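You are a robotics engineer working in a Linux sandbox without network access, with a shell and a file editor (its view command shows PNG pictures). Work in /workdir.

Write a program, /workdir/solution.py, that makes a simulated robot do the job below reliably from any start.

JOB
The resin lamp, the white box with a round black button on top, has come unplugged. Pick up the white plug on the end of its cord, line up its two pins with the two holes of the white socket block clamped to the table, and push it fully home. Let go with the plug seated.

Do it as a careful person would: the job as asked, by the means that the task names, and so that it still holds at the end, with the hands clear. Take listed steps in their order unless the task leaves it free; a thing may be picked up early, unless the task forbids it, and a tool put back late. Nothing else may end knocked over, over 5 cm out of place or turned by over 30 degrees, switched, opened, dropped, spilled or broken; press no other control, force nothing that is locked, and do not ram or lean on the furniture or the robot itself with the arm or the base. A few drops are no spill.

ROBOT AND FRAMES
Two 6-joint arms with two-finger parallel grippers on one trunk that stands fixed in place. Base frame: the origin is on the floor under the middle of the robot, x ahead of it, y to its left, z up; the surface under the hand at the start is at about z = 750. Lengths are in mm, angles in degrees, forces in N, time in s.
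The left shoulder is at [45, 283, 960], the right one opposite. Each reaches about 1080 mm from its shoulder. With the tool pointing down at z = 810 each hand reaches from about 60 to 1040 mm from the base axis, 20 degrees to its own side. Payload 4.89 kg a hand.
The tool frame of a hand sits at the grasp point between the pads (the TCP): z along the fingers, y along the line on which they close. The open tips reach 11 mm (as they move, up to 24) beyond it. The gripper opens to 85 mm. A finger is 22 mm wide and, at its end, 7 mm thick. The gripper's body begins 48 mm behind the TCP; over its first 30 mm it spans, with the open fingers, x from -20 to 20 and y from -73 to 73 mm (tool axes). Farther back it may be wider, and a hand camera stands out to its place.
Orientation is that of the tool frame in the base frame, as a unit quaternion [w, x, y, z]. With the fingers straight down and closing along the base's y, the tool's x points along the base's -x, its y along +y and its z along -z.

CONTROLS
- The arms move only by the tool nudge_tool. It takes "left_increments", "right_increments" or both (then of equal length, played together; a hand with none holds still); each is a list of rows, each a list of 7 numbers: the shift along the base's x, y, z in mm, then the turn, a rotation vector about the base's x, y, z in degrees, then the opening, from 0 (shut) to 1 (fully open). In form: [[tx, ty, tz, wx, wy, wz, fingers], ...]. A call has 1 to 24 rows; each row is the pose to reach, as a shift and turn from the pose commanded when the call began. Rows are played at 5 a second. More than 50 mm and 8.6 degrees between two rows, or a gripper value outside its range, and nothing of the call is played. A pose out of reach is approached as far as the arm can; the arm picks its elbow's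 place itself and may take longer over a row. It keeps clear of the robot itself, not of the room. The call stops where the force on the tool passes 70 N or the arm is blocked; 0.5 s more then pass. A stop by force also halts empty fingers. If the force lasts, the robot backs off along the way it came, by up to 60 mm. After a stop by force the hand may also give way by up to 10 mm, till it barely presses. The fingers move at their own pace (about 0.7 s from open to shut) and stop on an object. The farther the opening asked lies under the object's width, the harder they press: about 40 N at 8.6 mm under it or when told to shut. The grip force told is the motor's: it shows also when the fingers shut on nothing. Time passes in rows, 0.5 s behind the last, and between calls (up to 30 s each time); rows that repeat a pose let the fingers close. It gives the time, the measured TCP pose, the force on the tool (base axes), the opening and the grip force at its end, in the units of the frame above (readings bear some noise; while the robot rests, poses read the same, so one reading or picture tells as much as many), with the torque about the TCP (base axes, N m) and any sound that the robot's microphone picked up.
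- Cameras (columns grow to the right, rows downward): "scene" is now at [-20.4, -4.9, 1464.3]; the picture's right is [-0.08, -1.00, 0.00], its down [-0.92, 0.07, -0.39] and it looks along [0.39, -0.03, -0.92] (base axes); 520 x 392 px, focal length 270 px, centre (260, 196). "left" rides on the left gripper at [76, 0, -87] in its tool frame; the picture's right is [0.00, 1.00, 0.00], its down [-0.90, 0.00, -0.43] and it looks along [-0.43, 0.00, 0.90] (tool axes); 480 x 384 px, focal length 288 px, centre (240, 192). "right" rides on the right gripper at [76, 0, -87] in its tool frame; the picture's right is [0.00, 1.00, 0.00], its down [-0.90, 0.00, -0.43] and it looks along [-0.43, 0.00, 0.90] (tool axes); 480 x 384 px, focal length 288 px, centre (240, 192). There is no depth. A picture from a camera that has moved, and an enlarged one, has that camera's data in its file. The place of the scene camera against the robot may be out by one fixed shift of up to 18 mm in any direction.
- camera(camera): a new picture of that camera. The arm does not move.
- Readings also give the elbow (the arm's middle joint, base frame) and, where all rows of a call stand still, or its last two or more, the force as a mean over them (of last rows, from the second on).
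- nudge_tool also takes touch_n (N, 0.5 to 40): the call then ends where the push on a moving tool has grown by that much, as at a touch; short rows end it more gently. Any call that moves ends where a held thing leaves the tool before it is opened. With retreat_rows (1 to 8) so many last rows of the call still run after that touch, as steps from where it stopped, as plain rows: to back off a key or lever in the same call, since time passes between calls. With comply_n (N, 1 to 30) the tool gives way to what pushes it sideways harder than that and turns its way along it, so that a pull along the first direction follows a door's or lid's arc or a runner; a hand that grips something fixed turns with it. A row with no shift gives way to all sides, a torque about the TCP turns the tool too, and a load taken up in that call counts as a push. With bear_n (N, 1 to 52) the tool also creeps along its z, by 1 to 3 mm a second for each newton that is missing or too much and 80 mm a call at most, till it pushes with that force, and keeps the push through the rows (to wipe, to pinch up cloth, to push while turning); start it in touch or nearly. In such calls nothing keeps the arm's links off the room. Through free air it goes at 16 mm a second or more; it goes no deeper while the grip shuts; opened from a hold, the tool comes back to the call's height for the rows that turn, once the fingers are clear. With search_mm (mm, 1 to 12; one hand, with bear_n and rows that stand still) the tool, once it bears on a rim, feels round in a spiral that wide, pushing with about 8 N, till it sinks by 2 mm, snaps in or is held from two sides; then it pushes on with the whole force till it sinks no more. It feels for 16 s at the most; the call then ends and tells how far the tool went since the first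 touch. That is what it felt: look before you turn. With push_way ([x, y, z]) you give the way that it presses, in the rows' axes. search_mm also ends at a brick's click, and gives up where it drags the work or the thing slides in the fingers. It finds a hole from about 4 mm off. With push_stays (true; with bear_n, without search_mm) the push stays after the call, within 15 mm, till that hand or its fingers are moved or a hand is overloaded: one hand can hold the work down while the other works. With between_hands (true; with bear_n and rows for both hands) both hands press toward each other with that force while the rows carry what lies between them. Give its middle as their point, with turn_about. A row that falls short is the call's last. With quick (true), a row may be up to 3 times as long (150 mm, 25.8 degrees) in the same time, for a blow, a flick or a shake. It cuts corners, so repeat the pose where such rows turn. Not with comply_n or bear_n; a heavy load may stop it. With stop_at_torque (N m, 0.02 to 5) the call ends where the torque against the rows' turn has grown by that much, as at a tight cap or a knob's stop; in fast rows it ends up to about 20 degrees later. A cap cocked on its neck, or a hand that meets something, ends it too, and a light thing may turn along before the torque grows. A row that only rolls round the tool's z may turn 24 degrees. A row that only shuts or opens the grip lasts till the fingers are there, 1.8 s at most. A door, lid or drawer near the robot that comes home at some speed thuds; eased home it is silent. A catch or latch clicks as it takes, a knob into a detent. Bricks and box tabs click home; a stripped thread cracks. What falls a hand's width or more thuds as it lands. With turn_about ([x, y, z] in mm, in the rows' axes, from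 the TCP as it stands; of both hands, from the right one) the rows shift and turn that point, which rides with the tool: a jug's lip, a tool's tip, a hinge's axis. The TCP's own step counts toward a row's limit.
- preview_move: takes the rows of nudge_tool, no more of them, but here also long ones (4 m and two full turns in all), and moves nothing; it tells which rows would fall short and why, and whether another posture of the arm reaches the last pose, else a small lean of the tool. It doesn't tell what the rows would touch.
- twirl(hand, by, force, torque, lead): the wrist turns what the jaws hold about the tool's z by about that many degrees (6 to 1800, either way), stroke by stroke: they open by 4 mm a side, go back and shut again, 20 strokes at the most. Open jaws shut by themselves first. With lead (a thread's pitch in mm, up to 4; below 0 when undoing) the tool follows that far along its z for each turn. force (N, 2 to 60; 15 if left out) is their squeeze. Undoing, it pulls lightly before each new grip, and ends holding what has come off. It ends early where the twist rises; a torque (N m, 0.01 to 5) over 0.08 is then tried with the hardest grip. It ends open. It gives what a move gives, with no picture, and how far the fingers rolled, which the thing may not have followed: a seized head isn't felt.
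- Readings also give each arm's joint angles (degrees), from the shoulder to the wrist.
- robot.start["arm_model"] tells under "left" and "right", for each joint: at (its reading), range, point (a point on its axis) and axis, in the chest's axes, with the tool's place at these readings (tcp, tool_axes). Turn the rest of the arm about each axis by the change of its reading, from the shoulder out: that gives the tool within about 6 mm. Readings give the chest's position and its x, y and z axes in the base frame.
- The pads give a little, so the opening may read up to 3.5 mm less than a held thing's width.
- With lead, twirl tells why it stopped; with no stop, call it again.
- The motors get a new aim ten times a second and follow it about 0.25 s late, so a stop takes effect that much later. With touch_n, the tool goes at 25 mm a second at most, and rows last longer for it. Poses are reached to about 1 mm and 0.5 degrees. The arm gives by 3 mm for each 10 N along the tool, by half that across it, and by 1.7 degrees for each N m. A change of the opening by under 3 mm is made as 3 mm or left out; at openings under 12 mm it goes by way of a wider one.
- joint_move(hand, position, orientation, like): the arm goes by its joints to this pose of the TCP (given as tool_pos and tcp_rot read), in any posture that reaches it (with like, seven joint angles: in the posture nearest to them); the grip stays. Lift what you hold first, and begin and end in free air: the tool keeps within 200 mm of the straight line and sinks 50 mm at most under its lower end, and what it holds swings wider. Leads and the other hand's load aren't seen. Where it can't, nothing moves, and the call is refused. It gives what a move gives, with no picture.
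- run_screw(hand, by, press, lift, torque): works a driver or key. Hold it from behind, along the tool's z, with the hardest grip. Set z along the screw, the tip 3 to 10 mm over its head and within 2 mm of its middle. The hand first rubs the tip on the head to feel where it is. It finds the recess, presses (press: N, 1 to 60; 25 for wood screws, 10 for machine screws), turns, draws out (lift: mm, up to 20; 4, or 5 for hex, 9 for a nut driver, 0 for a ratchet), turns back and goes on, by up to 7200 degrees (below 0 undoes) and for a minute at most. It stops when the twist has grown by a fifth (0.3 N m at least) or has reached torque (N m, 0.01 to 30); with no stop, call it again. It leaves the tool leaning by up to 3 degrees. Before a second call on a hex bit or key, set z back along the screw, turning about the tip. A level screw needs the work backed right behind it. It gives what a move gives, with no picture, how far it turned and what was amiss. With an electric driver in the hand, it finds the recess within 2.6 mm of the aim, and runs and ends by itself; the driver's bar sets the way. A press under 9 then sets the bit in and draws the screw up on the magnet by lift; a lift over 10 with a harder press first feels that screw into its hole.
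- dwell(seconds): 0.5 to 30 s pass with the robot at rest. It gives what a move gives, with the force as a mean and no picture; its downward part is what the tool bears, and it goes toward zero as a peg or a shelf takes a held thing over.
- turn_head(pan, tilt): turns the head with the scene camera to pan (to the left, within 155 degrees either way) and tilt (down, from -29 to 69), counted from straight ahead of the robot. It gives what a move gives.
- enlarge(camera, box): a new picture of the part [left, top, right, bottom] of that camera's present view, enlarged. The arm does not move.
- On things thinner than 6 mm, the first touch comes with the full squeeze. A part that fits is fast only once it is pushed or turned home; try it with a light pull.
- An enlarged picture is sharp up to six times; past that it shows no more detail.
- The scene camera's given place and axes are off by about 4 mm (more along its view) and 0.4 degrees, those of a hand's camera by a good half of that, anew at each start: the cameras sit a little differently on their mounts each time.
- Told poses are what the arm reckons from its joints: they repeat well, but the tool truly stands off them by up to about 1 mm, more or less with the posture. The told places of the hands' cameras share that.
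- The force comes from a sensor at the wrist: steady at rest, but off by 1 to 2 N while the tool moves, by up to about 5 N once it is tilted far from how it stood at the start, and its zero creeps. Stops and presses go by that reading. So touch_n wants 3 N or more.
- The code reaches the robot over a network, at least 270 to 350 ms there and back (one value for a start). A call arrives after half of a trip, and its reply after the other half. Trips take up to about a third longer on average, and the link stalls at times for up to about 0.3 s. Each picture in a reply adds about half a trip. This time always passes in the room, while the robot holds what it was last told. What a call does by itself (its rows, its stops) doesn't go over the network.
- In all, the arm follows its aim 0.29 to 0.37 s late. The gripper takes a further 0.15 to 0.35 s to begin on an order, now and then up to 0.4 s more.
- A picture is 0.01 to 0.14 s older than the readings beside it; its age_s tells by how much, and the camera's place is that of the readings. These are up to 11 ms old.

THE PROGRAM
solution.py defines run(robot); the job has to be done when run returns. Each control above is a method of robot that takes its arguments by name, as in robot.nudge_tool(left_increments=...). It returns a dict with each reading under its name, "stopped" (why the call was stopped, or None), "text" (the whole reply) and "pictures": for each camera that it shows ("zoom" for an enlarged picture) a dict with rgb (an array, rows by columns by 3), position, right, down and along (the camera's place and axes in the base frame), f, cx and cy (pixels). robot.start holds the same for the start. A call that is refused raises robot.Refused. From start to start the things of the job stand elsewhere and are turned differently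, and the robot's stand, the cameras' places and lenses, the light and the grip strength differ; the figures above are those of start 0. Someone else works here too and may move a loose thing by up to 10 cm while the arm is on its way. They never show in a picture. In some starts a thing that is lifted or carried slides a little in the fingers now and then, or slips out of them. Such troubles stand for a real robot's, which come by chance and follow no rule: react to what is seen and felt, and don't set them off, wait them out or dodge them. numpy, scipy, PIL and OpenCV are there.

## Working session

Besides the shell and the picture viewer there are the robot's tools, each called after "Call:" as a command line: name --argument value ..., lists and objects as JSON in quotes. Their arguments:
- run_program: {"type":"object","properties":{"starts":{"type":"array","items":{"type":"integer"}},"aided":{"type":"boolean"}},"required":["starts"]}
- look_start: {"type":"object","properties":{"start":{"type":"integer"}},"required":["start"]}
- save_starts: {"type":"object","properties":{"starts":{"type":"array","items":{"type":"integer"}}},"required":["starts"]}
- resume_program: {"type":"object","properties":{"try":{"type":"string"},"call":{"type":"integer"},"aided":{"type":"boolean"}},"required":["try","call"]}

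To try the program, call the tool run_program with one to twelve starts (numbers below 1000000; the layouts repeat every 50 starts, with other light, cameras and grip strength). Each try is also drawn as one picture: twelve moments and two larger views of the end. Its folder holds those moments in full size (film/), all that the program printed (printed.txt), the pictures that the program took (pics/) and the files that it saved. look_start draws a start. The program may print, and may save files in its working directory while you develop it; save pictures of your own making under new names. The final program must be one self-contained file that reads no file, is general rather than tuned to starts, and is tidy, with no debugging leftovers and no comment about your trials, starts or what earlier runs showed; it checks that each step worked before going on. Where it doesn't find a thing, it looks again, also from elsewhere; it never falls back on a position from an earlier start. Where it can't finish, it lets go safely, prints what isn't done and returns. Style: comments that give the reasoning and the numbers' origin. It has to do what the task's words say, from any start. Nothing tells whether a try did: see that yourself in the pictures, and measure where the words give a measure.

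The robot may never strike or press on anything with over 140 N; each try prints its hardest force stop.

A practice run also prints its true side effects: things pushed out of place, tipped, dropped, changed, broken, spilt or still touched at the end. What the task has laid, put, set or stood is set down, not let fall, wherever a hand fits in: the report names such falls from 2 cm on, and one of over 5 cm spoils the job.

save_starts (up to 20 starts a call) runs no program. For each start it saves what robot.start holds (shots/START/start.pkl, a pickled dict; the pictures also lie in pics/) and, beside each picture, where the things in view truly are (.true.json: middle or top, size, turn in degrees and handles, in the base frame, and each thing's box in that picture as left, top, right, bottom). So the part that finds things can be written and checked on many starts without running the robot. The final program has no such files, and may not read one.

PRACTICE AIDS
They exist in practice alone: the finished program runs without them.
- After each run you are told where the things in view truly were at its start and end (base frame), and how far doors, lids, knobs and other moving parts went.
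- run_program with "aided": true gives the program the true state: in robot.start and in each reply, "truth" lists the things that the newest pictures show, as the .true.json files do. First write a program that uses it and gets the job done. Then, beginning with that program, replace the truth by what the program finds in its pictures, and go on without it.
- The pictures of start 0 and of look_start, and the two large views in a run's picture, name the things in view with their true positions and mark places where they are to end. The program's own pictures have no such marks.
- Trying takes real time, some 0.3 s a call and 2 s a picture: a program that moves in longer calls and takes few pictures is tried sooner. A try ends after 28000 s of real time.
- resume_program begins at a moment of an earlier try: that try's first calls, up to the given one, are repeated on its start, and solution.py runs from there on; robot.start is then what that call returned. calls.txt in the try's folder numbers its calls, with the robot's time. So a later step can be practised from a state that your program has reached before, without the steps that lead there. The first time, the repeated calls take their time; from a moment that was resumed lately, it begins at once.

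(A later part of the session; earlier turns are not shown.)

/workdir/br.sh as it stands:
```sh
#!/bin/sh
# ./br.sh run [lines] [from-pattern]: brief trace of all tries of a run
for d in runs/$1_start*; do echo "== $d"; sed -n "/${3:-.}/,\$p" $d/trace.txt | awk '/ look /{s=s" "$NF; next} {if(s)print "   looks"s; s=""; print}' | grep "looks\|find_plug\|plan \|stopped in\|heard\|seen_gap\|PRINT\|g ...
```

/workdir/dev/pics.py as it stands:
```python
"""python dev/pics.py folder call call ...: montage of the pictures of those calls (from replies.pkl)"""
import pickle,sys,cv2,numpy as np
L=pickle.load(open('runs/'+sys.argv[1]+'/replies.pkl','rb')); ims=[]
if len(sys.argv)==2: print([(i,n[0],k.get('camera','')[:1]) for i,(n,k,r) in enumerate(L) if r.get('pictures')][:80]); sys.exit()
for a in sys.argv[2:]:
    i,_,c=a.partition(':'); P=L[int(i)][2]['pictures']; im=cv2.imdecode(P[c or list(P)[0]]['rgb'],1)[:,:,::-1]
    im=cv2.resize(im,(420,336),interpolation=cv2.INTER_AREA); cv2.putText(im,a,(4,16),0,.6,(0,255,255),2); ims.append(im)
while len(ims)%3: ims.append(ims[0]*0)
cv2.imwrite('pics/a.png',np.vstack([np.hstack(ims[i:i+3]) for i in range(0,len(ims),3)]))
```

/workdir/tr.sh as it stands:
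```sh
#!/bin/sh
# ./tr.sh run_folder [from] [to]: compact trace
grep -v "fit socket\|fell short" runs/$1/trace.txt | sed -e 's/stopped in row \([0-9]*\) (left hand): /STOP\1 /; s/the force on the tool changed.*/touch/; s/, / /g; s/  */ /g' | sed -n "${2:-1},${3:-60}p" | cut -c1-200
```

Call:
run_program --starts '[32012,33062,34112,35008,36015,37035,38040,39027]'

```text
start 32012: the program ran to its end; ended at 204 s after 121 calls; force stops 0; side effects: none; picture: runs/031_start32012/film.png
truly, at the start (base frame, mm): resin lamp plug middle [443.0, 72.0, 772.0], turned -103.0 degrees; socket middle [355.0, 110.0, 782.0], turned 90.0 degrees; resin lamp button middle [490.0, -90.0, 843.0], slid to -0.0 (shut 0.0, open 2.0); back roller middle [656.0, 195.0, 855.0], turned to 0.0 degrees (shut 0.0, open 360.0); resin lamp cord middle [406.0, 43.0, 762.0]; resin lamp middle [455.0, -140.0, 795.0], turned 90.0 degrees; clay roller crank middle [684.0, 243.0, 874.0], turned to 0.0 degrees (shut 0.0, open 360.0); resin lamp drawer middle [492.0, -140.0, 774.0], slid to 0.0 (shut 0.0, open 100.0); sponge middle [665.0, 15.0, 766.0]
truly, at the end (base frame, mm): resin lamp plug middle [355.0, 110.0, 796.0], turned 90.0 degrees; socket middle [355.0, 110.0, 782.0], turned 90.0 degrees; resin lamp cord middle [400.0, 48.0, 768.0]; resin lamp button middle [490.0, -90.0, 843.0], slid to -0.0 (shut 0.0, open 2.0); paint brush middle [384.0, -550.0, 838.0], turned 91.0 degrees; paint brush middle [426.0, -535.0, 837.0], turned 90.0 degrees; paint brush middle [391.0, -506.0, 837.0], turned 90.0 degrees; resin lamp middle [455.0, -140.0, 795.0], turned 90.0 degrees; brush cup middle [400.0, -530.0, 795.0], turned 90.0 degrees; resin lamp drawer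 middle [492.0, -140.0, 774.0], slid to 0.0 (shut 0.0, open 100.0); ball modelling tool middle [587.0, -634.0, 825.0], turned 116.0 degrees; glass tool jar middle [590.0, -639.0, 809.0], turned 111.0 degrees; magenta clay pendant middle [381.0, -705.0, 755.0], turned 108.0 degrees; back roller middle [656.0, 195.0, 855.0], turned to 0.0 degrees (shut 0.0, open 360.0); toothpick middle [345.0, -685.0, 751.0], turned 88.0 degrees; short white cord middle [467.0, -705.0, 751.0]
truly, parts that move: resin lamp button slides from 0 (shut) to 2 (open) mm: -0 at the start, -0 to -0 on the way, -0 at the end; back roller turns from 0 (shut) to 360 (open) degrees: 0 at the start, 0 to 0 on the way, 0 at the end; clay roller crank turns from 0 (shut) to 360 (open) degrees: 0 at the start, 0 to 0 on the way, 0 at the end; resin lamp drawer slides from 0 (shut) to 100 (open) mm: 0 at the start, 0 to 0 on the way, 0 at the end; banding wheel plate turns from 0 (shut) to 360 (open) degrees: -0 at the start, -0 to -0 on the way, -0 at the end
Starting over: the cord or something else held the plug back.
The plug is home.

start 33062: the program ran to its end; ended at 138 s after 76 calls; force stops 0; side effects: none; picture: runs/031_start33062/film.png
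truly, at the start (base frame, mm): resin lamp plug middle [443.0, 72.0, 772.0], turned -103.0 degrees; socket middle [355.0, 110.0, 782.0], turned 90.0 degrees; resin lamp button middle [490.0, -90.0, 843.0], slid to -0.0 (shut 0.0, open 2.0); resin lamp middle [455.0, -140.0, 795.0], turned 90.0 degrees; resin lamp drawer middle [492.0, -140.0, 774.0], slid to 0.0 (shut 0.0, open 100.0); sponge middle [665.0, 15.0, 766.0]; back roller middle [656.0, 195.0, 855.0], turned to 0.0 degrees (shut 0.0, open 360.0); resin lamp cord middle [406.0, 43.0, 762.0]; resin pot lid middle [578.0, -259.0, 779.0], turned 90.0 degrees; resin pot middle [578.0, -259.0, 765.0], turned 90.0 degrees; rinsing cup middle [725.0, -222.0, 788.0], turned 90.0 degrees; clay roller crank middle [684.0, 243.0, 874.0], turned to 0.0 degrees (shut 0.0, open 360.0); pink polymer clay slab middle [790.0, 20.0, 754.0], turned 96.0 degrees; green paint pot lid middle [601.0, -319.0, 779.0], turned 90.0 degrees; green paint pot middle [601.0, -319.0, 765.0], turned 90.0 degrees; yellow clay ball middle [684.0, -300.0, 763.0]
truly, at the end (base frame, mm): resin lamp plug middle [355.0, 110.0, 796.0], turned 90.0 degrees; socket middle [355.0, 110.0, 782.0], turned 90.0 degrees; resin lamp cord middle [400.0, 47.0, 769.0]; paint brush middle [384.0, -550.0, 838.0], turned 91.0 degrees; paint brush middle [426.0, -535.0, 837.0], turned 90.0 degrees; paint brush middle [391.0, -506.0, 837.0], turned 90.0 degrees; resin lamp button middle [490.0, -90.0, 843.0], slid to -0.0 (shut 0.0, open 2.0); brush cup middle [400.0, -530.0, 795.0], turned 90.0 degrees; resin lamp middle [455.0, -140.0, 795.0], turned 90.0 degrees; ball modelling tool middle [587.0, -634.0, 825.0], turned 116.0 degrees; glass tool jar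 middle [590.0, -639.0, 809.0], turned 111.0 degrees; magenta clay pendant middle [381.0, -705.0, 755.0], turned 108.0 degrees; toothpick middle [345.0, -685.0, 751.0], turned 88.0 degrees; short white cord middle [467.0, -705.0, 751.0]; resin lamp drawer middle [492.0, -140.0, 774.0], slid to 0.0 (shut 0.0, open 100.0); scoop modelling tool middle [336.0, -718.0, 754.0], turned 86.0 degrees
truly, parts that move: resin lamp button slides from 0 (shut) to 2 (open) mm: -0 at the start, -0 to -0 on the way, -0 at the end; resin lamp drawer slides from 0 (shut) to 100 (open) mm: 0 at the start, 0 to 0 on the way, 0 at the end; back roller turns from 0 (shut) to 360 (open) degrees: 0 at the start, 0 to 0 on the way, 0 at the end; clay roller crank turns from 0 (shut) to 360 (open) degrees: 0 at the start, 0 to 0 on the way, 0 at the end; banding wheel plate turns from 0 (shut) to 360 (open) degrees: -0 at the start, -0 to -0 on the way, -0 at the end
The plug is home.

start 34112: the program ran to its end; ended at 200 s after 115 calls; force stops 0; side effects: none; picture: runs/031_start34112/film.png
truly, at the start (base frame, mm): resin lamp plug middle [443.0, 72.0, 772.0], turned -103.0 degrees; socket middle [355.0, 110.0, 782.0], turned 90.0 degrees; resin lamp button middle [490.0, -90.0, 843.0], slid to -0.0 (shut 0.0, open 2.0); back roller middle [656.0, 195.0, 855.0], turned to 0.0 degrees (shut 0.0, open 360.0); clay roller crank middle [684.0, 243.0, 874.0], turned to 0.0 degrees (shut 0.0, open 360.0); sponge middle [665.0, 15.0, 766.0]; resin lamp middle [455.0, -140.0, 795.0], turned 90.0 degrees; resin lamp drawer middle [492.0, -140.0, 774.0], slid to 0.0 (shut 0.0, open 100.0); resin lamp cord middle [406.0, 43.0, 762.0]; pink polymer clay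 slab middle [790.0, 20.0, 754.0], turned 96.0 degrees; resin pot lid middle [578.0, -259.0, 779.0], turned 90.0 degrees; rinsing cup middle [725.0, -222.0, 788.0], turned 90.0 degrees; resin pot middle [578.0, -259.0, 765.0], turned 90.0 degrees
truly, at the end (base frame, mm): resin lamp plug middle [355.0, 110.0, 796.0], turned 90.0 degrees; socket middle [355.0, 110.0, 782.0], turned 90.0 degrees; resin lamp cord middle [400.0, 49.0, 768.0]; resin lamp button middle [490.0, -90.0, 843.0], slid to -0.0 (shut 0.0, open 2.0); paint brush middle [384.0, -549.0, 838.0], turned 91.0 degrees; paint brush middle [426.0, -534.0, 837.0], turned 90.0 degrees; paint brush middle [391.0, -506.0, 837.0], turned 90.0 degrees; resin lamp middle [455.0, -140.0, 795.0], turned 90.0 degrees; brush cup middle [400.0, -530.0, 795.0], turned 90.0 degrees; resin lamp drawer middle [492.0, -140.0, 774.0], slid to 0.0 (shut 0.0, open 100.0); ball modelling tool middle [588.0, -634.0, 825.0], turned 116.0 degrees; glass tool jar middle [590.0, -639.0, 809.0], turned 111.0 degrees; magenta clay pendant middle [381.0, -705.0, 755.0], turned 108.0 degrees; toothpick middle [345.0, -685.0, 751.0], turned 88.0 degrees; short white cord middle [468.0, -705.0, 751.0]; scoop modelling tool middle [336.0, -718.0, 754.0], turned 86.0 degrees
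truly, parts that move: resin lamp button slides from 0 (shut) to 2 (open) mm: -0 at the start, -0 to -0 on the way, -0 at the end; back roller turns from 0 (shut) to 360 (open) degrees: 0 at the start, 0 to 0 on the way, 0 at the end; clay roller crank turns from 0 (shut) to 360 (open) degrees: 0 at the start, 0 to 0 on the way, 0 at the end; resin lamp drawer slides from 0 (shut) to 100 (open) mm: 0 at the start, 0 to 0 on the way, 0 at the end; banding wheel plate turns from 0 (shut) to 360 (open) degrees: -0 at the start, -0 to -0 on the way, -0 at the end
Starting over: the cord or something else held the plug back.
The plug is home.

start 35008: the program ran to its end; ended at 140 s after 75 calls; force stops 0; side effects: none; picture: runs/031_start35008/film.png
truly, at the start (base frame, mm): resin lamp plug middle [393.0, 71.0, 771.0], turned 170.0 degrees; socket middle [305.0, 110.0, 782.0], turned 90.0 degrees; resin lamp button middle [440.0, -90.0, 843.0], slid to -0.0 (shut 0.0, open 2.0); back roller middle [606.0, 195.0, 855.0], turned to 0.0 degrees (shut 0.0, open 360.0); clay roller crank middle [634.0, 243.0, 874.0], turned to 0.0 degrees (shut 0.0, open 360.0); resin lamp middle [405.0, -140.0, 795.0], turned 90.0 degrees; resin lamp cord middle [359.0, 49.0, 761.0]; sponge middle [615.0, 15.0, 766.0]; resin lamp drawer middle [442.0, -140.0, 774.0], slid to 0.0 (shut 0.0, open 100.0); pink polymer clay slab middle [740.0, 20.0, 754.0], turned 96.0 degrees; resin pot lid middle [528.0, -259.0, 779.0], turned 90.0 degrees
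truly, at the end (base frame, mm): resin lamp plug middle [305.0, 110.0, 796.0], turned 90.0 degrees; socket middle [305.0, 110.0, 782.0], turned 90.0 degrees; resin lamp cord middle [349.0, 49.0, 769.0]; paint brush middle [376.0, -535.0, 837.0], turned 90.0 degrees; paint brush middle [334.0, -550.0, 838.0], turned 91.0 degrees; paint brush middle [341.0, -506.0, 837.0], turned 90.0 degrees; resin lamp button middle [440.0, -90.0, 843.0], slid to -0.0 (shut 0.0, open 2.0); ball modelling tool middle [537.0, -634.0, 825.0], turned 116.0 degrees; cone modelling tool middle [547.0, -627.0, 826.0], turned 129.0 degrees; brush cup middle [350.0, -530.0, 795.0], turned 90.0 degrees; resin lamp middle [405.0, -140.0, 795.0], turned 90.0 degrees; glass tool jar middle [540.0, -639.0, 809.0], turned 111.0 degrees; resin lamp drawer middle [442.0, -140.0, 774.0], slid to 0.0 (shut 0.0, open 100.0); yellow paint pot lid middle [535.0, -500.0, 779.0], turned 90.0 degrees; short white cord middle [417.0, -705.0, 751.0]; small paint pot lid middle [454.0, -729.0, 760.0], turned 90.0 degrees
truly, parts that move: resin lamp button slides from 0 (shut) to 2 (open) mm: -0 at the start, -0 to -0 on the way, -0 at the end; back roller turns from 0 (shut) to 360 (open) degrees: 0 at the start, 0 to 0 on the way, 0 at the end; clay roller crank turns from 0 (shut) to 360 (open) degrees: 0 at the start, 0 to 0 on the way, 0 at the end; resin lamp drawer slides from 0 (shut) to 100 (open) mm: 0 at the start, 0 to 0 on the way, 0 at the end; banding wheel plate turns from 0 (shut) to 360 (open) degrees: -0 at the start, -0 to -0 on the way, -0 at the end
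The plug is home.

start 36015: the program ran to its end; ended at 135 s after 72 calls; force stops 0; side effects: none; picture: runs/031_start36015/film.png
truly, at the start (base frame, mm): resin lamp plug middle [496.0, -11.0, 771.0], turned -83.0 degrees; socket middle [305.0, 60.0, 782.0], turned 90.0 degrees; clay roller crank middle [634.0, 193.0, 874.0], turned to 0.0 degrees (shut 0.0, open 360.0); rinsing cup middle [675.0, -272.0, 788.0], turned 90.0 degrees; resin lamp button middle [440.0, -140.0, 843.0], slid to -0.0 (shut 0.0, open 2.0); resin pot lid middle [528.0, -309.0, 779.0], turned 90.0 degrees; resin pot middle [528.0, -309.0, 765.0], turned 90.0 degrees; back roller middle [606.0, 145.0, 855.0], turned to 0.0 degrees (shut 0.0, open 360.0); yellow clay ball middle [634.0, -350.0, 763.0]; green paint pot lid middle [551.0, -369.0, 779.0], turned 90.0 degrees; resin lamp drawer middle [442.0, -190.0, 774.0], slid to 0.0 (shut 0.0, open 100.0); sponge middle [615.0, -35.0, 766.0]; resin lamp middle [405.0, -190.0, 795.0], turned 90.0 degrees; green paint pot middle [551.0, -369.0, 765.0], turned 90.0 degrees; clay disc middle [739.0, -321.0, 754.0], turned 90.0 degrees; pink polymer clay slab middle [740.0, -30.0, 754.0], turned 96.0 degrees
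truly, at the end (base frame, mm): resin lamp plug middle [305.0, 60.0, 796.0], turned 90.0 degrees; socket middle [305.0, 60.0, 782.0], turned 90.0 degrees; resin lamp cord middle [360.0, -11.0, 784.0]; paint brush middle [376.0, -585.0, 837.0], turned 90.0 degrees; paint brush middle [334.0, -600.0, 838.0], turned 91.0 degrees; paint brush middle [341.0, -556.0, 837.0], turned 90.0 degrees; resin lamp button middle [440.0, -140.0, 843.0], slid to -0.0 (shut 0.0, open 2.0); brush cup middle [350.0, -580.0, 795.0], turned 90.0 degrees; ball modelling tool middle [537.0, -684.0, 825.0], turned 116.0 degrees; resin lamp middle [405.0, -190.0, 795.0], turned 90.0 degrees; glass tool jar middle [540.0, -689.0, 809.0], turned 111.0 degrees; yellow paint pot lid middle [535.0, -550.0, 779.0], turned 90.0 degrees; banding wheel plate middle [385.0, -415.0, 800.0], turned to -0.0 degrees (shut 0.0, open 360.0); resin lamp drawer middle [442.0, -190.0, 774.0], slid to 0.0 (shut 0.0, open 100.0); yellow paint pot middle [535.0, -550.0, 765.0], turned 90.0 degrees; red paint pot lid middle [562.0, -492.0, 779.0], turned 90.0 degrees
truly, parts that move: clay roller crank turns from 0 (shut) to 360 (open) degrees: 0 at the start, 0 to 0 on the way, 0 at the end; resin lamp button slides from 0 (shut) to 2 (open) mm: -0 at the start, -0 to -0 on the way, -0 at the end; back roller turns from 0 (shut) to 360 (open) degrees: 0 at the start, 0 to 0 on the way, 0 at the end; resin lamp drawer slides from 0 (shut) to 100 (open) mm: 0 at the start, 0 to 0 on the way, 0 at the end; banding wheel plate turns from 0 (shut) to 360 (open) degrees: -0 at the start, -0 to -0 on the way, -0 at the end
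The plug is home.

start 37035: the program ran to its end; ended at 643 s after 347 calls; force stops 0; side effects: none; picture: runs/031_start37035/film.png
truly, at the start (base frame, mm): resin lamp plug middle [472.0, 17.0, 771.0], turned 35.0 degrees; socket middle [305.0, 110.0, 782.0], turned 90.0 degrees; resin lamp button middle [440.0, -90.0, 843.0], slid to -0.0 (shut 0.0, open 2.0); clay roller crank middle [634.0, 243.0, 874.0], turned to 0.0 degrees (shut 0.0, open 360.0); resin lamp cord middle [441.0, -22.0, 810.0]; resin lamp middle [405.0, -140.0, 795.0], turned 90.0 degrees; back roller middle [606.0, 195.0, 855.0], turned to 0.0 degrees (shut 0.0, open 360.0); resin lamp drawer middle [442.0, -140.0, 774.0], slid to 0.0 (shut 0.0, open 100.0); sponge middle [615.0, 15.0, 766.0]; resin pot lid middle [528.0, -259.0, 779.0], turned 90.0 degrees; rinsing cup middle [675.0, -222.0, 788.0], turned 90.0 degrees; resin pot middle [528.0, -259.0, 765.0], turned 90.0 degrees; green paint pot lid middle [551.0, -319.0, 779.0], turned 90.0 degrees; yellow clay ball middle [634.0, -300.0, 763.0]; green paint pot middle [551.0, -319.0, 765.0], turned 90.0 degrees; pink polymer clay slab middle [740.0, 20.0, 754.0], turned 96.0 degrees
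truly, at the end (base frame, mm): resin lamp plug middle [305.0, 110.0, 798.0], turned 90.0 degrees; socket middle [305.0, 110.0, 782.0], turned 90.0 degrees; resin lamp cord middle [314.0, 65.0, 829.0]; resin lamp button middle [374.0, -1.0, 843.0], slid to -0.0 (shut 0.0, open 2.0); resin lamp middle [360.0, -60.0, 795.0], turned 112.0 degrees; paint brush middle [376.0, -535.0, 837.0], turned 90.0 degrees; resin lamp drawer middle [395.0, -46.0, 774.0], slid to 0.0 (shut 0.0, open 100.0); paint brush middle [334.0, -550.0, 838.0], turned 91.0 degrees; paint brush middle [341.0, -506.0, 837.0], turned 90.0 degrees; ball modelling tool middle [537.0, -634.0, 825.0], turned 116.0 degrees; brush cup middle [350.0, -530.0, 795.0], turned 90.0 degrees; back roller middle [606.0, 195.0, 855.0], turned to 0.0 degrees (shut 0.0, open 360.0); glass tool jar middle [540.0, -639.0, 809.0], turned 111.0 degrees; yellow paint pot lid middle [535.0, -500.0, 779.0], turned 90.0 degrees; short white cord middle [417.0, -705.0, 751.0]; small paint pot lid middle [454.0, -729.0, 760.0], turned 90.0 degrees
truly, parts that move: resin lamp button slides from 0 (shut) to 2 (open) mm: -0 at the start, -0 to -0 on the way, -0 at the end; clay roller crank turns from 0 (shut) to 360 (open) degrees: 0 at the start, 0 to 0 on the way, 0 at the end; back roller turns from 0 (shut) to 360 (open) degrees: 0 at the start, 0 to 0 on the way, 0 at the end; resin lamp drawer slides from 0 (shut) to 100 (open) mm: 0 at the start, 0 to 0.1 on the way, 0 at the end; banding wheel plate turns from 0 (shut) to 360 (open) degrees: -0 at the start, -0 to -0 on the way, -0 at the end
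Starting over: the pins did not go into the holes.
Starting over: the plug is no longer where it was.
Starting over: the plug is no longer where it was.
Starting over: the plug is no longer where it was.
The plug is home.

start 38040: the program ran to its end; ended at 128 s after 71 calls; force stops 0; side effects: none; picture: runs/031_start38040/film.png
truly, at the start (base frame, mm): resin lamp plug middle [341.0, -10.0, 771.0], turned 21.0 degrees; socket middle [255.0, 60.0, 782.0], turned 90.0 degrees; clay roller crank middle [584.0, 193.0, 874.0], turned to 0.0 degrees (shut 0.0, open 360.0); resin lamp button middle [390.0, -140.0, 843.0], slid to -0.0 (shut 0.0, open 2.0); back roller middle [556.0, 145.0, 855.0], turned to 0.0 degrees (shut 0.0, open 360.0); sponge middle [565.0, -35.0, 766.0]; rinsing cup middle [625.0, -272.0, 788.0], turned 90.0 degrees; resin lamp middle [355.0, -190.0, 795.0], turned 90.0 degrees; resin lamp drawer middle [392.0, -190.0, 774.0], slid to 0.0 (shut 0.0, open 100.0); resin lamp cord middle [386.0, -72.0, 779.0]; resin pot lid middle [478.0, -309.0, 779.0], turned 90.0 degrees; resin pot middle [478.0, -309.0, 765.0], turned 90.0 degrees; pink polymer clay slab middle [690.0, -30.0, 754.0], turned 96.0 degrees; green paint pot lid middle [501.0, -369.0, 779.0], turned 90.0 degrees; yellow clay ball middle [584.0, -350.0, 763.0]; green paint pot middle [501.0, -369.0, 765.0], turned 90.0 degrees
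truly, at the end (base frame, mm): resin lamp plug middle [255.0, 60.0, 796.0], turned 90.0 degrees; socket middle [255.0, 60.0, 782.0], turned 90.0 degrees; resin lamp cord middle [351.0, 3.0, 788.0]; paint brush middle [326.0, -585.0, 837.0], turned 90.0 degrees; paint brush middle [284.0, -600.0, 838.0], turned 91.0 degrees; resin lamp button middle [390.0, -140.0, 843.0], slid to -0.0 (shut 0.0, open 2.0); paint brush middle [291.0, -556.0, 837.0], turned 90.0 degrees; cone modelling tool middle [497.0, -677.0, 826.0], turned 129.0 degrees; ball modelling tool middle [487.0, -684.0, 825.0], turned 116.0 degrees; glass tool jar middle [490.0, -689.0, 809.0], turned 111.0 degrees; resin lamp middle [355.0, -190.0, 795.0], turned 90.0 degrees; brush cup middle [300.0, -580.0, 795.0], turned 90.0 degrees; yellow paint pot lid middle [485.0, -550.0, 779.0], turned 90.0 degrees; yellow paint pot middle [485.0, -550.0, 765.0], turned 90.0 degrees; red paint pot lid middle [512.0, -492.0, 779.0], turned 90.0 degrees; resin lamp drawer middle [392.0, -190.0, 774.0], slid to 0.0 (shut 0.0, open 100.0)
truly, parts that move: clay roller crank turns from 0 (shut) to 360 (open) degrees: 0 at the start, 0 to 0 on the way, 0 at the end; resin lamp button slides from 0 (shut) to 2 (open) mm: -0 at the start, -0 to -0 on the way, -0 at the end; back roller turns from 0 (shut) to 360 (open) degrees: 0 at the start, 0 to 0 on the way, 0 at the end; resin lamp drawer slides from 0 (shut) to 100 (open) mm: 0 at the start, 0 to 0 on the way, 0 at the end; banding wheel plate turns from 0 (shut) to 360 (open) degrees: -0 at the start, -0 to -0 on the way, -0 at the end
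The plug is home.

start 39027: the program ran to its end; ended at 126 s after 72 calls; force stops 0; side effects: none; picture: runs/031_start39027/film.png
truly, at the start (base frame, mm): resin lamp plug middle [393.0, 71.0, 771.0], turned -158.0 degrees; socket middle [305.0, 110.0, 782.0], turned 90.0 degrees; resin lamp button middle [440.0, -90.0, 843.0], slid to -0.0 (shut 0.0, open 2.0); back roller middle [606.0, 195.0, 855.0], turned to 0.0 degrees (shut 0.0, open 360.0); sponge middle [615.0, 15.0, 766.0]; clay roller crank middle [634.0, 243.0, 874.0], turned to 0.0 degrees (shut 0.0, open 360.0); resin lamp middle [405.0, -140.0, 795.0], turned 90.0 degrees; resin lamp drawer middle [442.0, -140.0, 774.0], slid to 0.0 (shut 0.0, open 100.0); pink polymer clay slab middle [740.0, 20.0, 754.0], turned 96.0 degrees; rinsing cup middle [675.0, -222.0, 788.0], turned 90.0 degrees; resin lamp cord middle [355.0, 50.0, 762.0]; resin pot lid middle [528.0, -259.0, 779.0], turned 90.0 degrees; resin pot middle [528.0, -259.0, 765.0], turned 90.0 degrees; green paint pot lid middle [551.0, -319.0, 779.0], turned 90.0 degrees; yellow clay ball middle [634.0, -300.0, 763.0]; green paint pot middle [551.0, -319.0, 765.0], turned 90.0 degrees
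truly, at the end (base frame, mm): resin lamp plug middle [305.0, 110.0, 796.0], turned 90.0 degrees; socket middle [305.0, 110.0, 782.0], turned 90.0 degrees; resin lamp cord middle [350.0, 46.0, 770.0]; paint brush middle [376.0, -534.0, 837.0], turned 90.0 degrees; paint brush middle [334.0, -549.0, 838.0], turned 91.0 degrees; paint brush middle [341.0, -506.0, 837.0], turned 90.0 degrees; resin lamp button middle [440.0, -90.0, 843.0], slid to -0.0 (shut 0.0, open 2.0); ball modelling tool middle [538.0, -634.0, 825.0], turned 116.0 degrees; cone modelling tool middle [547.0, -627.0, 826.0], turned 129.0 degrees; brush cup middle [350.0, -530.0, 795.0], turned 90.0 degrees; resin lamp middle [405.0, -140.0, 795.0], turned 90.0 degrees; glass tool jar middle [540.0, -639.0, 809.0], turned 111.0 degrees; yellow paint pot lid middle [535.0, -500.0, 779.0], turned 90.0 degrees; resin lamp drawer middle [442.0, -140.0, 774.0], slid to 0.0 (shut 0.0, open 100.0); short white cord middle [418.0, -705.0, 751.0]; small paint pot lid middle [455.0, -728.0, 760.0], turned 90.0 degrees
truly, parts that move: resin lamp button slides from 0 (shut) to 2 (open) mm: -0 at the start, -0 to -0 on the way, -0 at the end; back roller turns from 0 (shut) to 360 (open) degrees: 0 at the start, 0 to 0 on the way, 0 at the end; clay roller crank turns from 0 (shut) to 360 (open) degrees: 0 at the start, 0 to 0 on the way, 0 at the end; resin lamp drawer slides from 0 (shut) to 100 (open) mm: 0 at the start, 0 to 0 on the way, 0 at the end; banding wheel plate turns from 0 (shut) to 360 (open) degrees: -0 at the start, -0 to -0 on the way, -0 at the end
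The plug is home.
```

```bash
cd /workdir && ./tr.sh 031_start37035 1 60; echo ...; ./br.sh 031 60 | sed -n '/37035/,/38040/p' | tail -n +12
```

```text
 23.3 socket True [304.7 108.7 792.9] hd-2.3 z[0. 0.] mount [-2.5 -0.7 -3.2 -0.1 0. 0.1]
 32.2 look [473. 14. 782.] 0.98
 58.7 find_plug [473.2 13.9 782.2] [472. 14.1 780.3] hd34.7 z[ 3.8 -7.3] 0.96
 58.7 plan caught False 318 bulge 90 w 40.0 62.0 cost 8.0 0.0 tips [17.4 0. -6. ] pick [ 7.3 3.8 34.8] place [-0. 0. 87.7] cord -2 True
 83.2 #42 l 8 {'touch_n': 6.0} [491.0 14.9 856.8] F [-0.6 0.4 0.1] T [-0.05 -0.11 -0.01] w 62.4 0.1 
 83.2 fit plug_outlines 0.84 [-0. -0.7 0.8] 
 87.3 #44 l 7 {'touch_n': 6.0} [487.3 21.2 798.4] F [-0.1 0.3 -0.1] T [-0.03 -0.07 0.03] w 62.4 0.1 
 89.4 #45 l 1 {} [487.2 21.2 798.4] F [-0.2 0.1 -0.2] T [-0.03 -0.09 0.03] w 40.0 33.2 
 89.4 grip 0.71 slid [-0.6 -1. 0.2] [ 1. 1.1 -0.4] tips [168.1 -86. -42. ] tilt [ 5.1 -7. ] hd 34.3 
 94.7 #47 l 7 {'touch_n': 7} [487.4 21.0 879.7] F [-0.3 0.7 -2.5] T [-0.02 -0.08 0.0] w 40.0 33.4 
 94.7 grip 0.94 slid [-0.5 -0.9 0.2] [ 1. 0.8 -0.5] tips [168.5 -85.8 39.4] tilt [ 4.9 -7.4] hd 34.2 
 102.0 #49 l 11 {'touch_n': 7} [393.8 122.7 878.8] F [0.3 -0.6 -1.9] T [0.09 0.01 0.0] w 40.4 31.9 
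 102.0 grip 0.93 slid [-1.4 -0.5 0.3] [ 1.3 1. -0.8] tips [89.4 -1.1 38.2] tilt [0.1 0.2] hd 87.4 
 107.5 #51 l 8 {'touch_n': 7} [305.0 127.2 851.1] F [0.6 -1.1 -1.3] T [0.17 -0.02 0.0] w 40.0 32.3 
 107.5 grip 0.92 slid [-0.7 -0.6 -0.3] [ 0.4 1.9 -0.7] tips [1.3 0. 9.9] tilt [-0.8 1.2] hd 88.1 
 115.3 #54 r 4 {'touch_n': 6.0} [304.4 -84.4 924.0] F [1.7 1.3 1.2] T [-0.27 0.14 0.12] w 85.2 0.1 
 115.3 grip 0.87 slid [-0.1 0. -1.4] [ 0.9 0.6 -1. ] tips [0.4 1.3 8.9] tilt [-0.3 -0.2] hd 87.9 side
 117.8 #57 l 2 {'touch_n': 14} [304.7 126.2 846.3] F [0.4 0.2 -1.5] T [-0.02 -0.03 0.02] w 40.0 32.7 
 117.8 grip 0.86 slid [-0.1 0.3 -1.3] [ 1.1 0.5 -0.6] tips [-0.4 0.3 4.1] tilt [-0.1 -0.2] hd 87.7 side
 121.2 #60 l 10 {'touch_n': 7} [304.6 126.2 839.6] F [0.9 -0.5 0.0] T [-0.04 -0.01 0.07] w 40.0 32.8 STOP7 touch
 121.2 grip 0.82 slid [-0.3 -0. -1.1] [ 1. 3.5 -0.6] tips [ 0.1 -1.6 -2.2] tilt [-0.2 2.9] hd 87.9 side
 124.3 #63 l 2 {} [305.0 125.9 843.2] F [-0.3 0.6 -1.0] T [-0.08 -0.11 0.02] w 40.0 32.2 
 125.7 #64 l 2 {'touch_n': 14} [304.2 125.7 847.1] F [-0.5 -0.1 -1.4] T [0.03 -0.17 -0.02] w 40.0 32.8 
 125.7 grip 0.86 slid [-0.3 0.3 -1.3] [ 0.8 0.3 -0.9] tips [-0.5 2.1 4.1] tilt [-0.6 -3.2] hd 87.6 side
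 128.2 #67 l 2 {'touch_n': 14} [305.5 125.9 846.8] F [0.4 -0.6 -1.6] T [0.1 -0.05 0.02] w 40.0 32.6 
 128.2 grip 0.8 slid [-0. 0.1 -1.8] [ 0.7 0.3 -0.8] tips [ 0.5 -0.1 4.3] tilt [-0.1 -0. ] hd 87.8 side
 132.1 #70 l 10 {'touch_n': 7} [305.2 126.0 839.5] F [-0.4 0.6 0.3] T [-0.06 -0.02 0.08] w 40.0 32.7 STOP6 touch
 132.1 grip 0.86 slid [-0.2 0.2 -1. ] [ 0.9 3.3 -0.7] tips [ 0.2 -1.8 -2.2] tilt [0.1 3. ] hd 88.0 side
 135.2 #73 l 2 {} [305.2 126.1 843.3] F [0.4 -0.1 -1.4] T [0.02 -0.02 0.02] w 40.0 32.7 
 136.6 #74 l 2 {'touch_n': 14} [305.5 125.3 846.6] F [-0.3 1.1 -1.4] T [-0.13 -0.14 0.0] w 40.0 33.2 
 136.6 grip 0.85 slid [-0.1 0.2 -1.2] [ 0.8 0.5 -0.7] tips [0.4 1.8 3.8] tilt [-0.1 -3. ] hd 87.8 side
 139.7 #77 l 2 {'touch_n': 14} [304.5 126.1 846.5] F [0.3 0.4 -1.4] T [-0.01 -0.06 -0.02] w 40.0 32.3 
 139.7 grip 0.86 slid [-0.2 0.2 -1.5] [ 0.8 0.5 -0.7] tips [-0.7 -0.2 4.2] tilt [-0. 0.1] hd 87.3 side
 142.9 #80 l 10 {'touch_n': 7} [305.3 126.1 839.5] F [0.0 -0.4 0.4] T [0.03 -0.07 0.09] w 40.0 32.3 STOP7 touch
 142.9 grip 0.8 slid [-0.3 0.2 -0.9] [ 0.9 3.1 -0.7] tips [ 0.1 -1.7 -2.1] tilt [0.2 2.7] hd 87.5 side
 146.0 #83 l 2 {} [304.2 126.1 843.3] F [0.7 0.4 -1.2] T [-0.01 0.01 0.0] w 40.0 32.9 
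 146.0 PRINT Starting over: the pins did not go into the holes.
 154.3 #86 l 2 {'touch_n': 20} [304.3 126.0 850.6] F [-0.4 0.1 -1.4] T [0.01 -0.15 0.01] w 40.0 32.9 
 163.2 #87 l 14 {'touch_n': 10} [470.9 32.0 850.2] F [-1.1 0.5 -1.2] T [-0.01 -0.1 -0.04] w 40.0 33.0 
 166.6 #88 l 12 {'touch_n': 5} [470.6 32.2 798.9] F [-0.5 -0.5 0.0] T [0.06 -0.14 -0.01] w 40.0 32.5 STOP12 touch
 176.6 look [276. 84. 831.] 0.49
 176.6 look [280. 208. 750.] 0.52
 176.6 look [463. 31. 779.] 0.62
 176.6 look [576. -34. 769.] 0.35
 176.6 look [576. 117. 771.] 0.51
 176.6 look [649. 223. 788.] 0.57
 176.6 look [221. 149. 790.] 0.52
 176.6 look [275. 83. 827.] 0.48
 176.6 look [242. 120. 825.] 0.57
 176.6 look [332. 73. 804.] 0.53
 176.6 look [291. 160. 806.] 0.64
 194.7 look [464. 30. 778.] 0.84
 194.7 look [609. 354. 767.] 0.47
 194.7 look [ 346. -276. 790.] 0.48
 194.7 look [647. 110. 768.] 0.68
 194.7 look [638. 110. 772.] 0.64
 194.7 look [478. -97. 772.] 0.51
 194.7 look [498. -95. 786.] 0.54
 194.7 look [331. -85. 788.] 0.45
 194.7 look [336. 68. 808.] 0.36
...
 234.0 plan caught False 306 bulge 102 w 36.0 58.0 cost 4.0 72.0 tips [ 0. 2.1 -5.6] pick [-23.5 -1.3 -44.7] place [ 0.8 20. -2.3] cord -2 True
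 256.8 PRINT Starting over: the plug is no longer where it was.
 looks 0.83 0.86
 295.4 found [464.9 31.8 775.2] hd38.1 z[-11.4 35.7] 0.67
 looks 0.83 0.84 0.44 0.51 0.68 0.61 0.58 0.47 0.57 0.35 0.51
 350.9 found [667.2 118.9 751. ] hd89.9 z[-56.4 -0.3] 0.4
 looks 0.83 0.61 0.49 0.84 0.47 0.52 0.49 0.35 0.59 0.54 0.52 0.47
 looks 0.89
 410.8 found [465. 31.8 775.4] hd39.2 z[-13. 34.8] 0.71
 410.8 plan caught False 312 bulge 98 w 36.0 58.0 cost 4.0 88.0 tips [ 0. 2.1 -5.6] pick [-23.4 0.1 -48.3] place [ 0.8 20. -2.3] cord -2 True
 432.6 PRINT Starting over: the plug is no longer where it was.
 looks 0.68 0.73 0.5 0.54 0.5 0.53 0.46 0.69 0.57 0.43 0.48
 485.2 found [464.4 33.3 774.7] hd35.4 z[-15.7 34.3] 0.82
 485.2 plan caught False 312 bulge 89 w 36.0 58.0 cost 6.0 80.0 tips [ 0. 3. -5.2] pick [-13.8 1.5 -53.8] place [ 1.2 30. -2.3] cord -2 True
 508.0 PRINT Starting over: the plug is no longer where it was.
 looks 0.74 0.75 0.45 0.49 0.66 0.54 0.54 0.44 0.51 0.44 0.44
 560.1 found [464.4 35.9 774.7] hd40.0 z[-19.7 32.7] 0.87
 560.1 plan caught False 312 bulge 92 w 36.0 58.0 cost 6.0 72.0 tips [ 0. 3. -5.2] pick [-13.6 -1.3 -49.3] place [ 1.2 30. -2.3] cord -2 True
 613.7 grip 0.68 slid [-0.6 -9.3 -7.8] [14.6 0.2 0.2] tips [-0.7 1.5 9.5] tilt [ 2.7 -1.3] hd 88.2 side
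 620.7 #335 l 10 {'touch_n': 7} [298.3 109.4 842.6] F [-0.4 1.0 0.8] w 36.0 30.5 STOP7 touch
 625.0 #338 l 8 {'bear_n': 40.0 } [298.7 109.2 825.9] F [-2.4 2.7 24.2] w 36.0 30.5 ['heard: snap']
 629.6 seen_gap -0.04
 629.6 PRINT The plug is home.
== runs/031_start38040
```

View /workdir/runs/031_start37035/film.png

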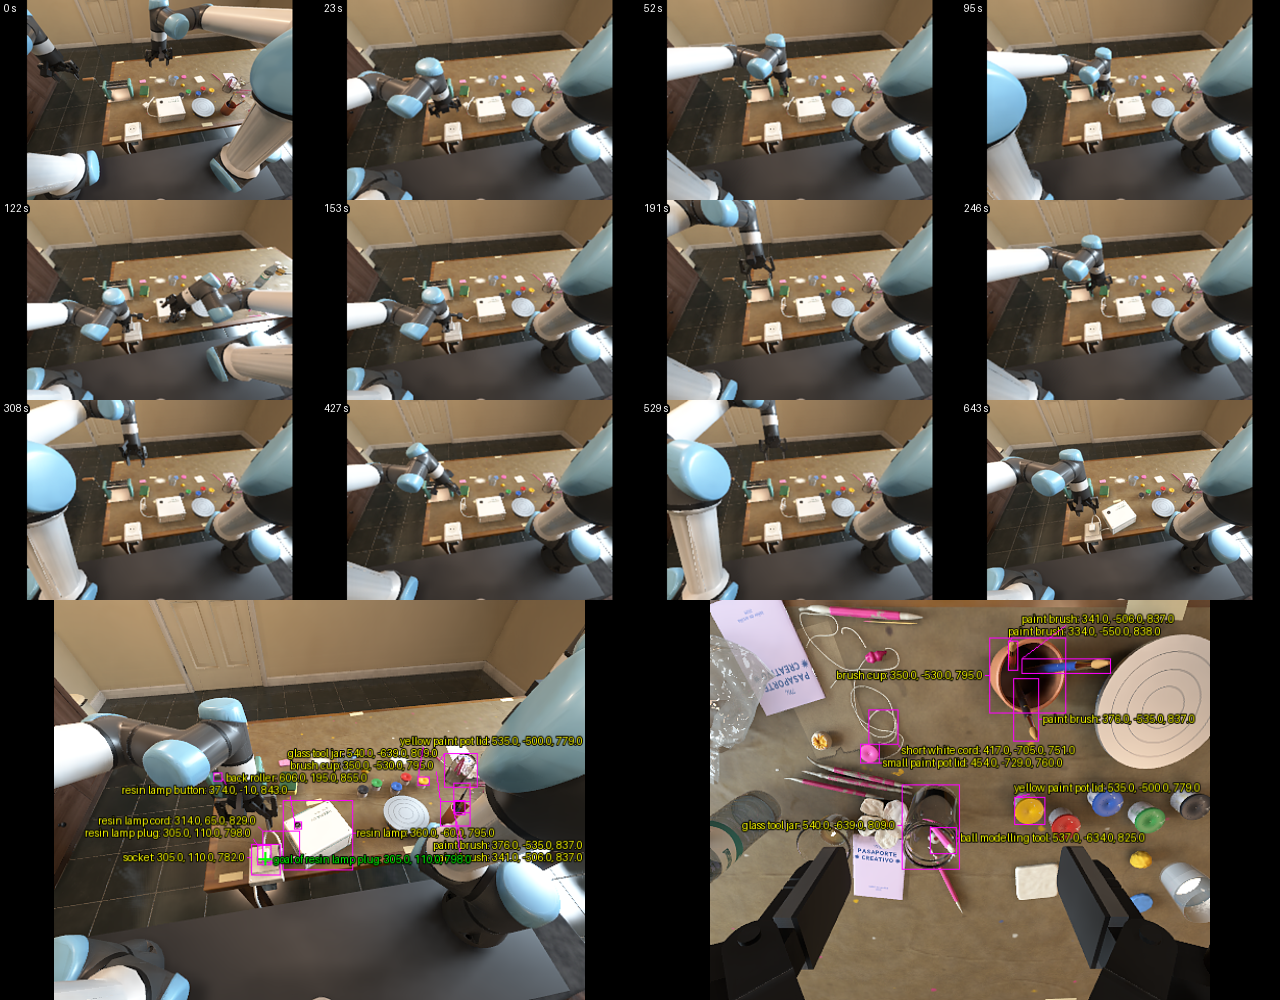

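```bash
cd /workdir && grep -v " look \|fit socket" runs/031_start37035/trace.txt | sed -n '/560.1 plan/,$p' | sed 's/, / /g; s/  */ /g' | cut -c1-190; grep "fit plug" runs/031_start37035/trace.txt; python dev/pics.py 031_start37035 | tr -d "'" | cut -c1-300; grep -n "enlarge\|camera" runs/031_start37035/calls.txt | tail -24 | cut -c1-60
```

```text
 560.1 plan caught False 312 bulge 92 w 36.0 58.0 cost 6.0 72.0 tips [ 0. 3. -5.2] pick [-13.6 -1.3 -49.3] place [ 1.2 30. -2.3] cord -2 True
 582.5 #317 l 9 {'touch_n': 6.0} [462.6 53.4 850.5] F [-1.0 0.3 0.8] T [-0.01 -0.18 0.05] w 58.4 0.2 
 582.5 fit plug_outlines 0.98 [0.6 3.3 1.1] 
 586.6 #319 l 7 {'touch_n': 6.0} [464.0 44.3 792.1] F [-0.6 0.6 1.5] T [-0.05 -0.14 0.04] w 58.4 0.0 
 589.1 #320 l 1 {} [464.5 44.5 792.5] F [-1.1 -0.1 2.6] T [-0.02 -0.17 0.02] w 36.8 32.5 
 589.1 grip 0.8 slid [ -0.5 -11.4 -4.9] [17.6 -1. -3.2] tips [177.5 -81.2 -41.5] tilt [-10.9 21. ] hd 40.0 
 594.4 #322 l 7 {'touch_n': 7} [464.5 44.0 873.5] F [-1.5 0.0 -2.5] T [-0.09 -0.23 0.09] w 36.0 30.2 
 594.4 grip 0.94 slid [ -0.4 -11.1 -4.6] [14.8 1.3 -0.9] tips [177.3 -83. 40.2] tilt [-10.7 24.3] hd 40.8 
 600.2 #324 l 11 {'touch_n': 7} [387.2 104.7 880.9] F [0.0 -1.4 -3.6] T [0.17 -0.05 -0.01] w 36.0 30.6 
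 600.2 grip 0.94 slid [-0.9 -9.6 -6.1] [11.8 1.4 -0.4] tips [90.4 -1.3 37. ] tilt [-2.8 0.4] hd 88.1 
 605.6 #326 l 8 {'touch_n': 7} [300.2 109.8 855.4] F [0.7 -0.2 -1.8] T [0.0 -0.03 0.1] w 36.0 30.2 
 605.6 grip 0.83 slid [-0.9 -9.7 -6.3] [11.9 1.4 -0.6] tips [ 0.9 0.5 11.1] tilt [ 0. -0.1] hd 87.3 
 613.7 #329 r 4 {'touch_n': 6.0} [304.6 -84.3 923.2] F [0.4 0.5 0.6] T [-0.14 0.01 -0.01] w 85.2 0.1 
 613.7 grip 0.68 slid [-0.6 -9.3 -7.8] [14.6 0.2 0.2] tips [-0.7 1.5 9.5] tilt [ 2.7 -1.3] hd 88.2 side
 616.8 #332 l 2 {'touch_n': 14} [297.7 109.4 849.6] F [0.1 0.5 -0.5] T [-0.08 -0.08 0.06] w 36.0 30.2 
 616.8 grip 0.74 slid [-0.5 -9.3 -7.5] [14.5 0. -0.2] tips [-0.6 -0.1 4.3] tilt [-0.2 -0. ] hd 87.5 side
 620.7 #335 l 10 {'touch_n': 7} [298.3 109.4 842.6] F [-0.4 1.0 0.8] T [-0.11 -0.11 0.23] w 36.0 30.5 stopped in row 7 (left hand): the force on the tool changed by as much as was asked; the
 620.7 move fell short left [9. 0.2]
 620.7 grip 0.7 slid [-0.5 -9.3 -7.5] [14.4 0.1 -0.3] tips [ 0.1 -0. -2.7] tilt [-0.3 -0. ] hd 87.6 side
 625.0 #338 l 8 {'bear_n': 40.0 'push_way': [0 0 -1]} [298.7 109.2 825.9] F [-2.4 2.7 24.2] T [0.14 0.03 0.46] w 36.0 30.5 ['heard: snap']
 629.6 move fell short left [9.5 1. ]
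 629.6 seen_gap -0.04
 629.6 PRINT The plug is home.
 642.8 cpu 132
  83.2   fit plug_outlines 0.84 [-0.  -0.7  0.8] 
 256.8   fit plug_outlines 0.26 [ 1.4 -1.5  0.3] 
 432.6   fit plug_outlines 0.36 [ 1.2  1.4 -0. ] 
 508.0   fit plug_outlines 0.23 [-0.1  2.1 -0.4] 
 582.5   fit plug_outlines 0.98 [0.6 3.3 1.1] 
[(0, s, ), (2, c, s), (3, e, s), (5, c, l), (6, e, l), (8, c, l), (9, e, l), (11, c, l), (12, e, l), (14, c, l), (15, e, l), (18, c, l), (19, e, l), (21, c, l), (22, e, l), (24, c, l), (26, c, l), (27, e, l), (29, c, l), (31, c, l), (32, e, l), (34, c, l), (36, c, l), (37, e, l), (43, e, l), (46, e,
297:297 540.1 s camera
298:298 540.6 s enlarge
300:300 543.9 s camera
302:302 547.0 s camera
303:303 547.5 s enlarge
305:305 550.5 s camera
307:307 553.6 s camera
308:308 554.1 s enlarge
310:310 557.3 s camera
312:312 560.4 s camera
313:313 561.0 s enlarge
318:318 582.8 s enlarge
321:321 589.5 s enlarge
323:323 594.8 s enlarge
325:325 600.5 s enlarge
327:327 605.9 s enlarge
330:330 614.0 s enlarge
331:331 614.5 s enlarge
333:333 617.1 s enlarge
334:334 617.7 s enlarge
336:336 621.0 s enlarge
337:337 621.6 s enlarge
341:341 629.9 s enlarge
342:342 630.5 s enlarge
```

```bash
cd /workdir && cat src/c_socket.py; grep -h "socket True" runs/02[3-9]_*/trace.txt runs/03*/trace.txt | sed 's/.*hd\([-0-9.]*\).*/\1/' | sort -n | tr '\n' ' '
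```

```text
# ---------------------------------------------------------------- the socket

def socket_outlines(view, pose):
    """The printed ring and the rims of the two holes."""
    found = []
    for points, line in ((circle(RING_RADIUS, 72), True),
                         (circle(HOLE_RADIUS, 16) + PIN_X * Y, False),
                         (circle(HOLE_RADIUS, 16) - PIN_X * Y, False)):
        pixels = view.project(pose(points))
        normals = unit(np.roll(pixels, -1, 0) - np.roll(pixels, 1, 0))[:, ::-1] * [1, -1]
        found.append(visible_part(view, pose, Outline(points, normals, line)))
    return found


def fit_mount(views, socket, pose_spread):
    """Fit the mount of the views' camera on the socket; returns the socket's pose and its support."""
    mount, fits = views[0].mount, []
    first_mount = mount.copy()
    # A camera may sit farther off than the search for edges reaches. So a mount
    # that is still unknown is also tried 7 mm to each side of the told place.
    sides = (0,) if mount.any() else (0, -7, 7)
    for shift in grid(sides, sides):
        mount[:] = first_mount + np.pad(shift, (0, 4))
        pose, support = fit(socket_outlines, socket, views, (5, 4, 2.5, 1.5, 0.8, 0.8), pose_spread, MOUNT_SPREAD)
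        fits.append((pose, support, mount.copy()))
        if support > SURE_SUPPORT:
            break
    pose, support, mount[:] = best_of(fits)
    return pose, support


def socket_candidates(view):
    """White patches of the block's size in a wide picture, likeliest first."""
    step = 4.0
    white, shown, points = view.plan(whiteness(view), [500, 0, TABLE_Z + FACE_HEIGHT], 700, step)
    white = white * shown
    # The face reaches 41 mm from its middle, the block 65.
    score = disc_mean(white, 0, 40 / step) - disc_mean(white, 70 / step, 90 / step)
    return [points[i] for i in peaks(score, 15, 6) if score[i] > 0.25]


def find_face(view, guess, reach):
    """The socket's pose to about a millimetre from one close picture, or None."""
    step = 0.5
    grey, shown, points = view.plan(view.log.mean(2), guess, reach + 70, step)
    # How much darker each pixel is than its surroundings, for features up to 9 mm wide.
    dark = cv2.morphologyEx(grey, cv2.MORPH_BLACKHAT, np.ones((19, 19), np.uint8)) * shown
    thin = np.minimum(cv2.morphologyEx(grey, cv2.MORPH_BLACKHAT, np.ones((7, 7), np.uint8)) * shown, 0.08)
    r = RING_RADIUS / step
    ring = disc_mean(thin, r - 1.5, r + 1.5) - np.maximum(disc_mean(thin, r + 4, r + 8),
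                                                         disc_mean(thin, r - 8, r - 4))
    ring *= np.linalg.norm(points - guess, axis=2) <= reach
    hole = disc_mean(dark, 0, 2 / step)
    angles = np.arange(0, 180.0, 2)
    around = circle(PIN_X / step, 2 * len(angles))[:, :2]
    best, best_score = None, 0.0
    for index in peaks(ring, 9, 4):
        darkness = ndimage.map_coordinates(hole, (index + around).T, order=1).reshape(2, -1)
        # The ring is a faint line, a hole nearly black. One hole is enough, as the cord may lie over the other.
        k = np.argmax(darkness.sum(0))
        score = ring[index] * darkness[:, k].sum()
        if ring[index] > 0.008 and darkness[:, k].max() > 0.4 and score > best_score:
            best, best_score = Pose(points[index], turn((angles[k] - 90) * Z)), score
    return best


def short_end_forward(face, views):
    """The socket's pose with x toward the block's short end: the long end is white 55 mm out."""
    strip = grid(np.linspace(50, 60, 4), np.linspace(-40, 40, 17), (-9,))
    poses = face, face.moved(np.zeros(3), 180 * Z)
    return min(poses, key=lambda pose: sum(sample(whiteness(view), view.project(pose(strip))[None]).mean()
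                                           for view in views))


def box_distance(points, low, high):
    """Distance of each point from a box; below zero inside."""
    outside = np.maximum(low - points, points - high)
    return np.linalg.norm(np.maximum(outside, 0), axis=-1) + np.minimum(outside.max(-1), 0)


def clearance(socket, points):
    """Distance of each point from the table and the socket block."""
    local = socket.inverse()(points)
    return np.min([local[..., 2] + FACE_HEIGHT] + [box_distance(local, *box) for box in SOCKET_BOXES], 0)
-2.3 -2.0 -2.0 -2.0 -1.3 -1.0 -0.9 -0.9 -0.7 -0.3 -0.3 -0.2 -0.2 -0.2 -0.2 -0.2 -0.1 -0.1 -0.1 -0.1 -0.1 -0.1 -0.0 -0.0 -0.0 -0.0 -0.0 -0.0 0.0 0.0 0.0 0.0 0.0 0.0 0.0 0.1 0.1 0.1 0.1 0.1 0.1 0.1 0.1 0.2 0.2 0.2 0.2 0.2 0.2 0.2 0.2 0.3 0.3 0.3 0.3 0.3 0.4 0.4 1.5 2.2 
```

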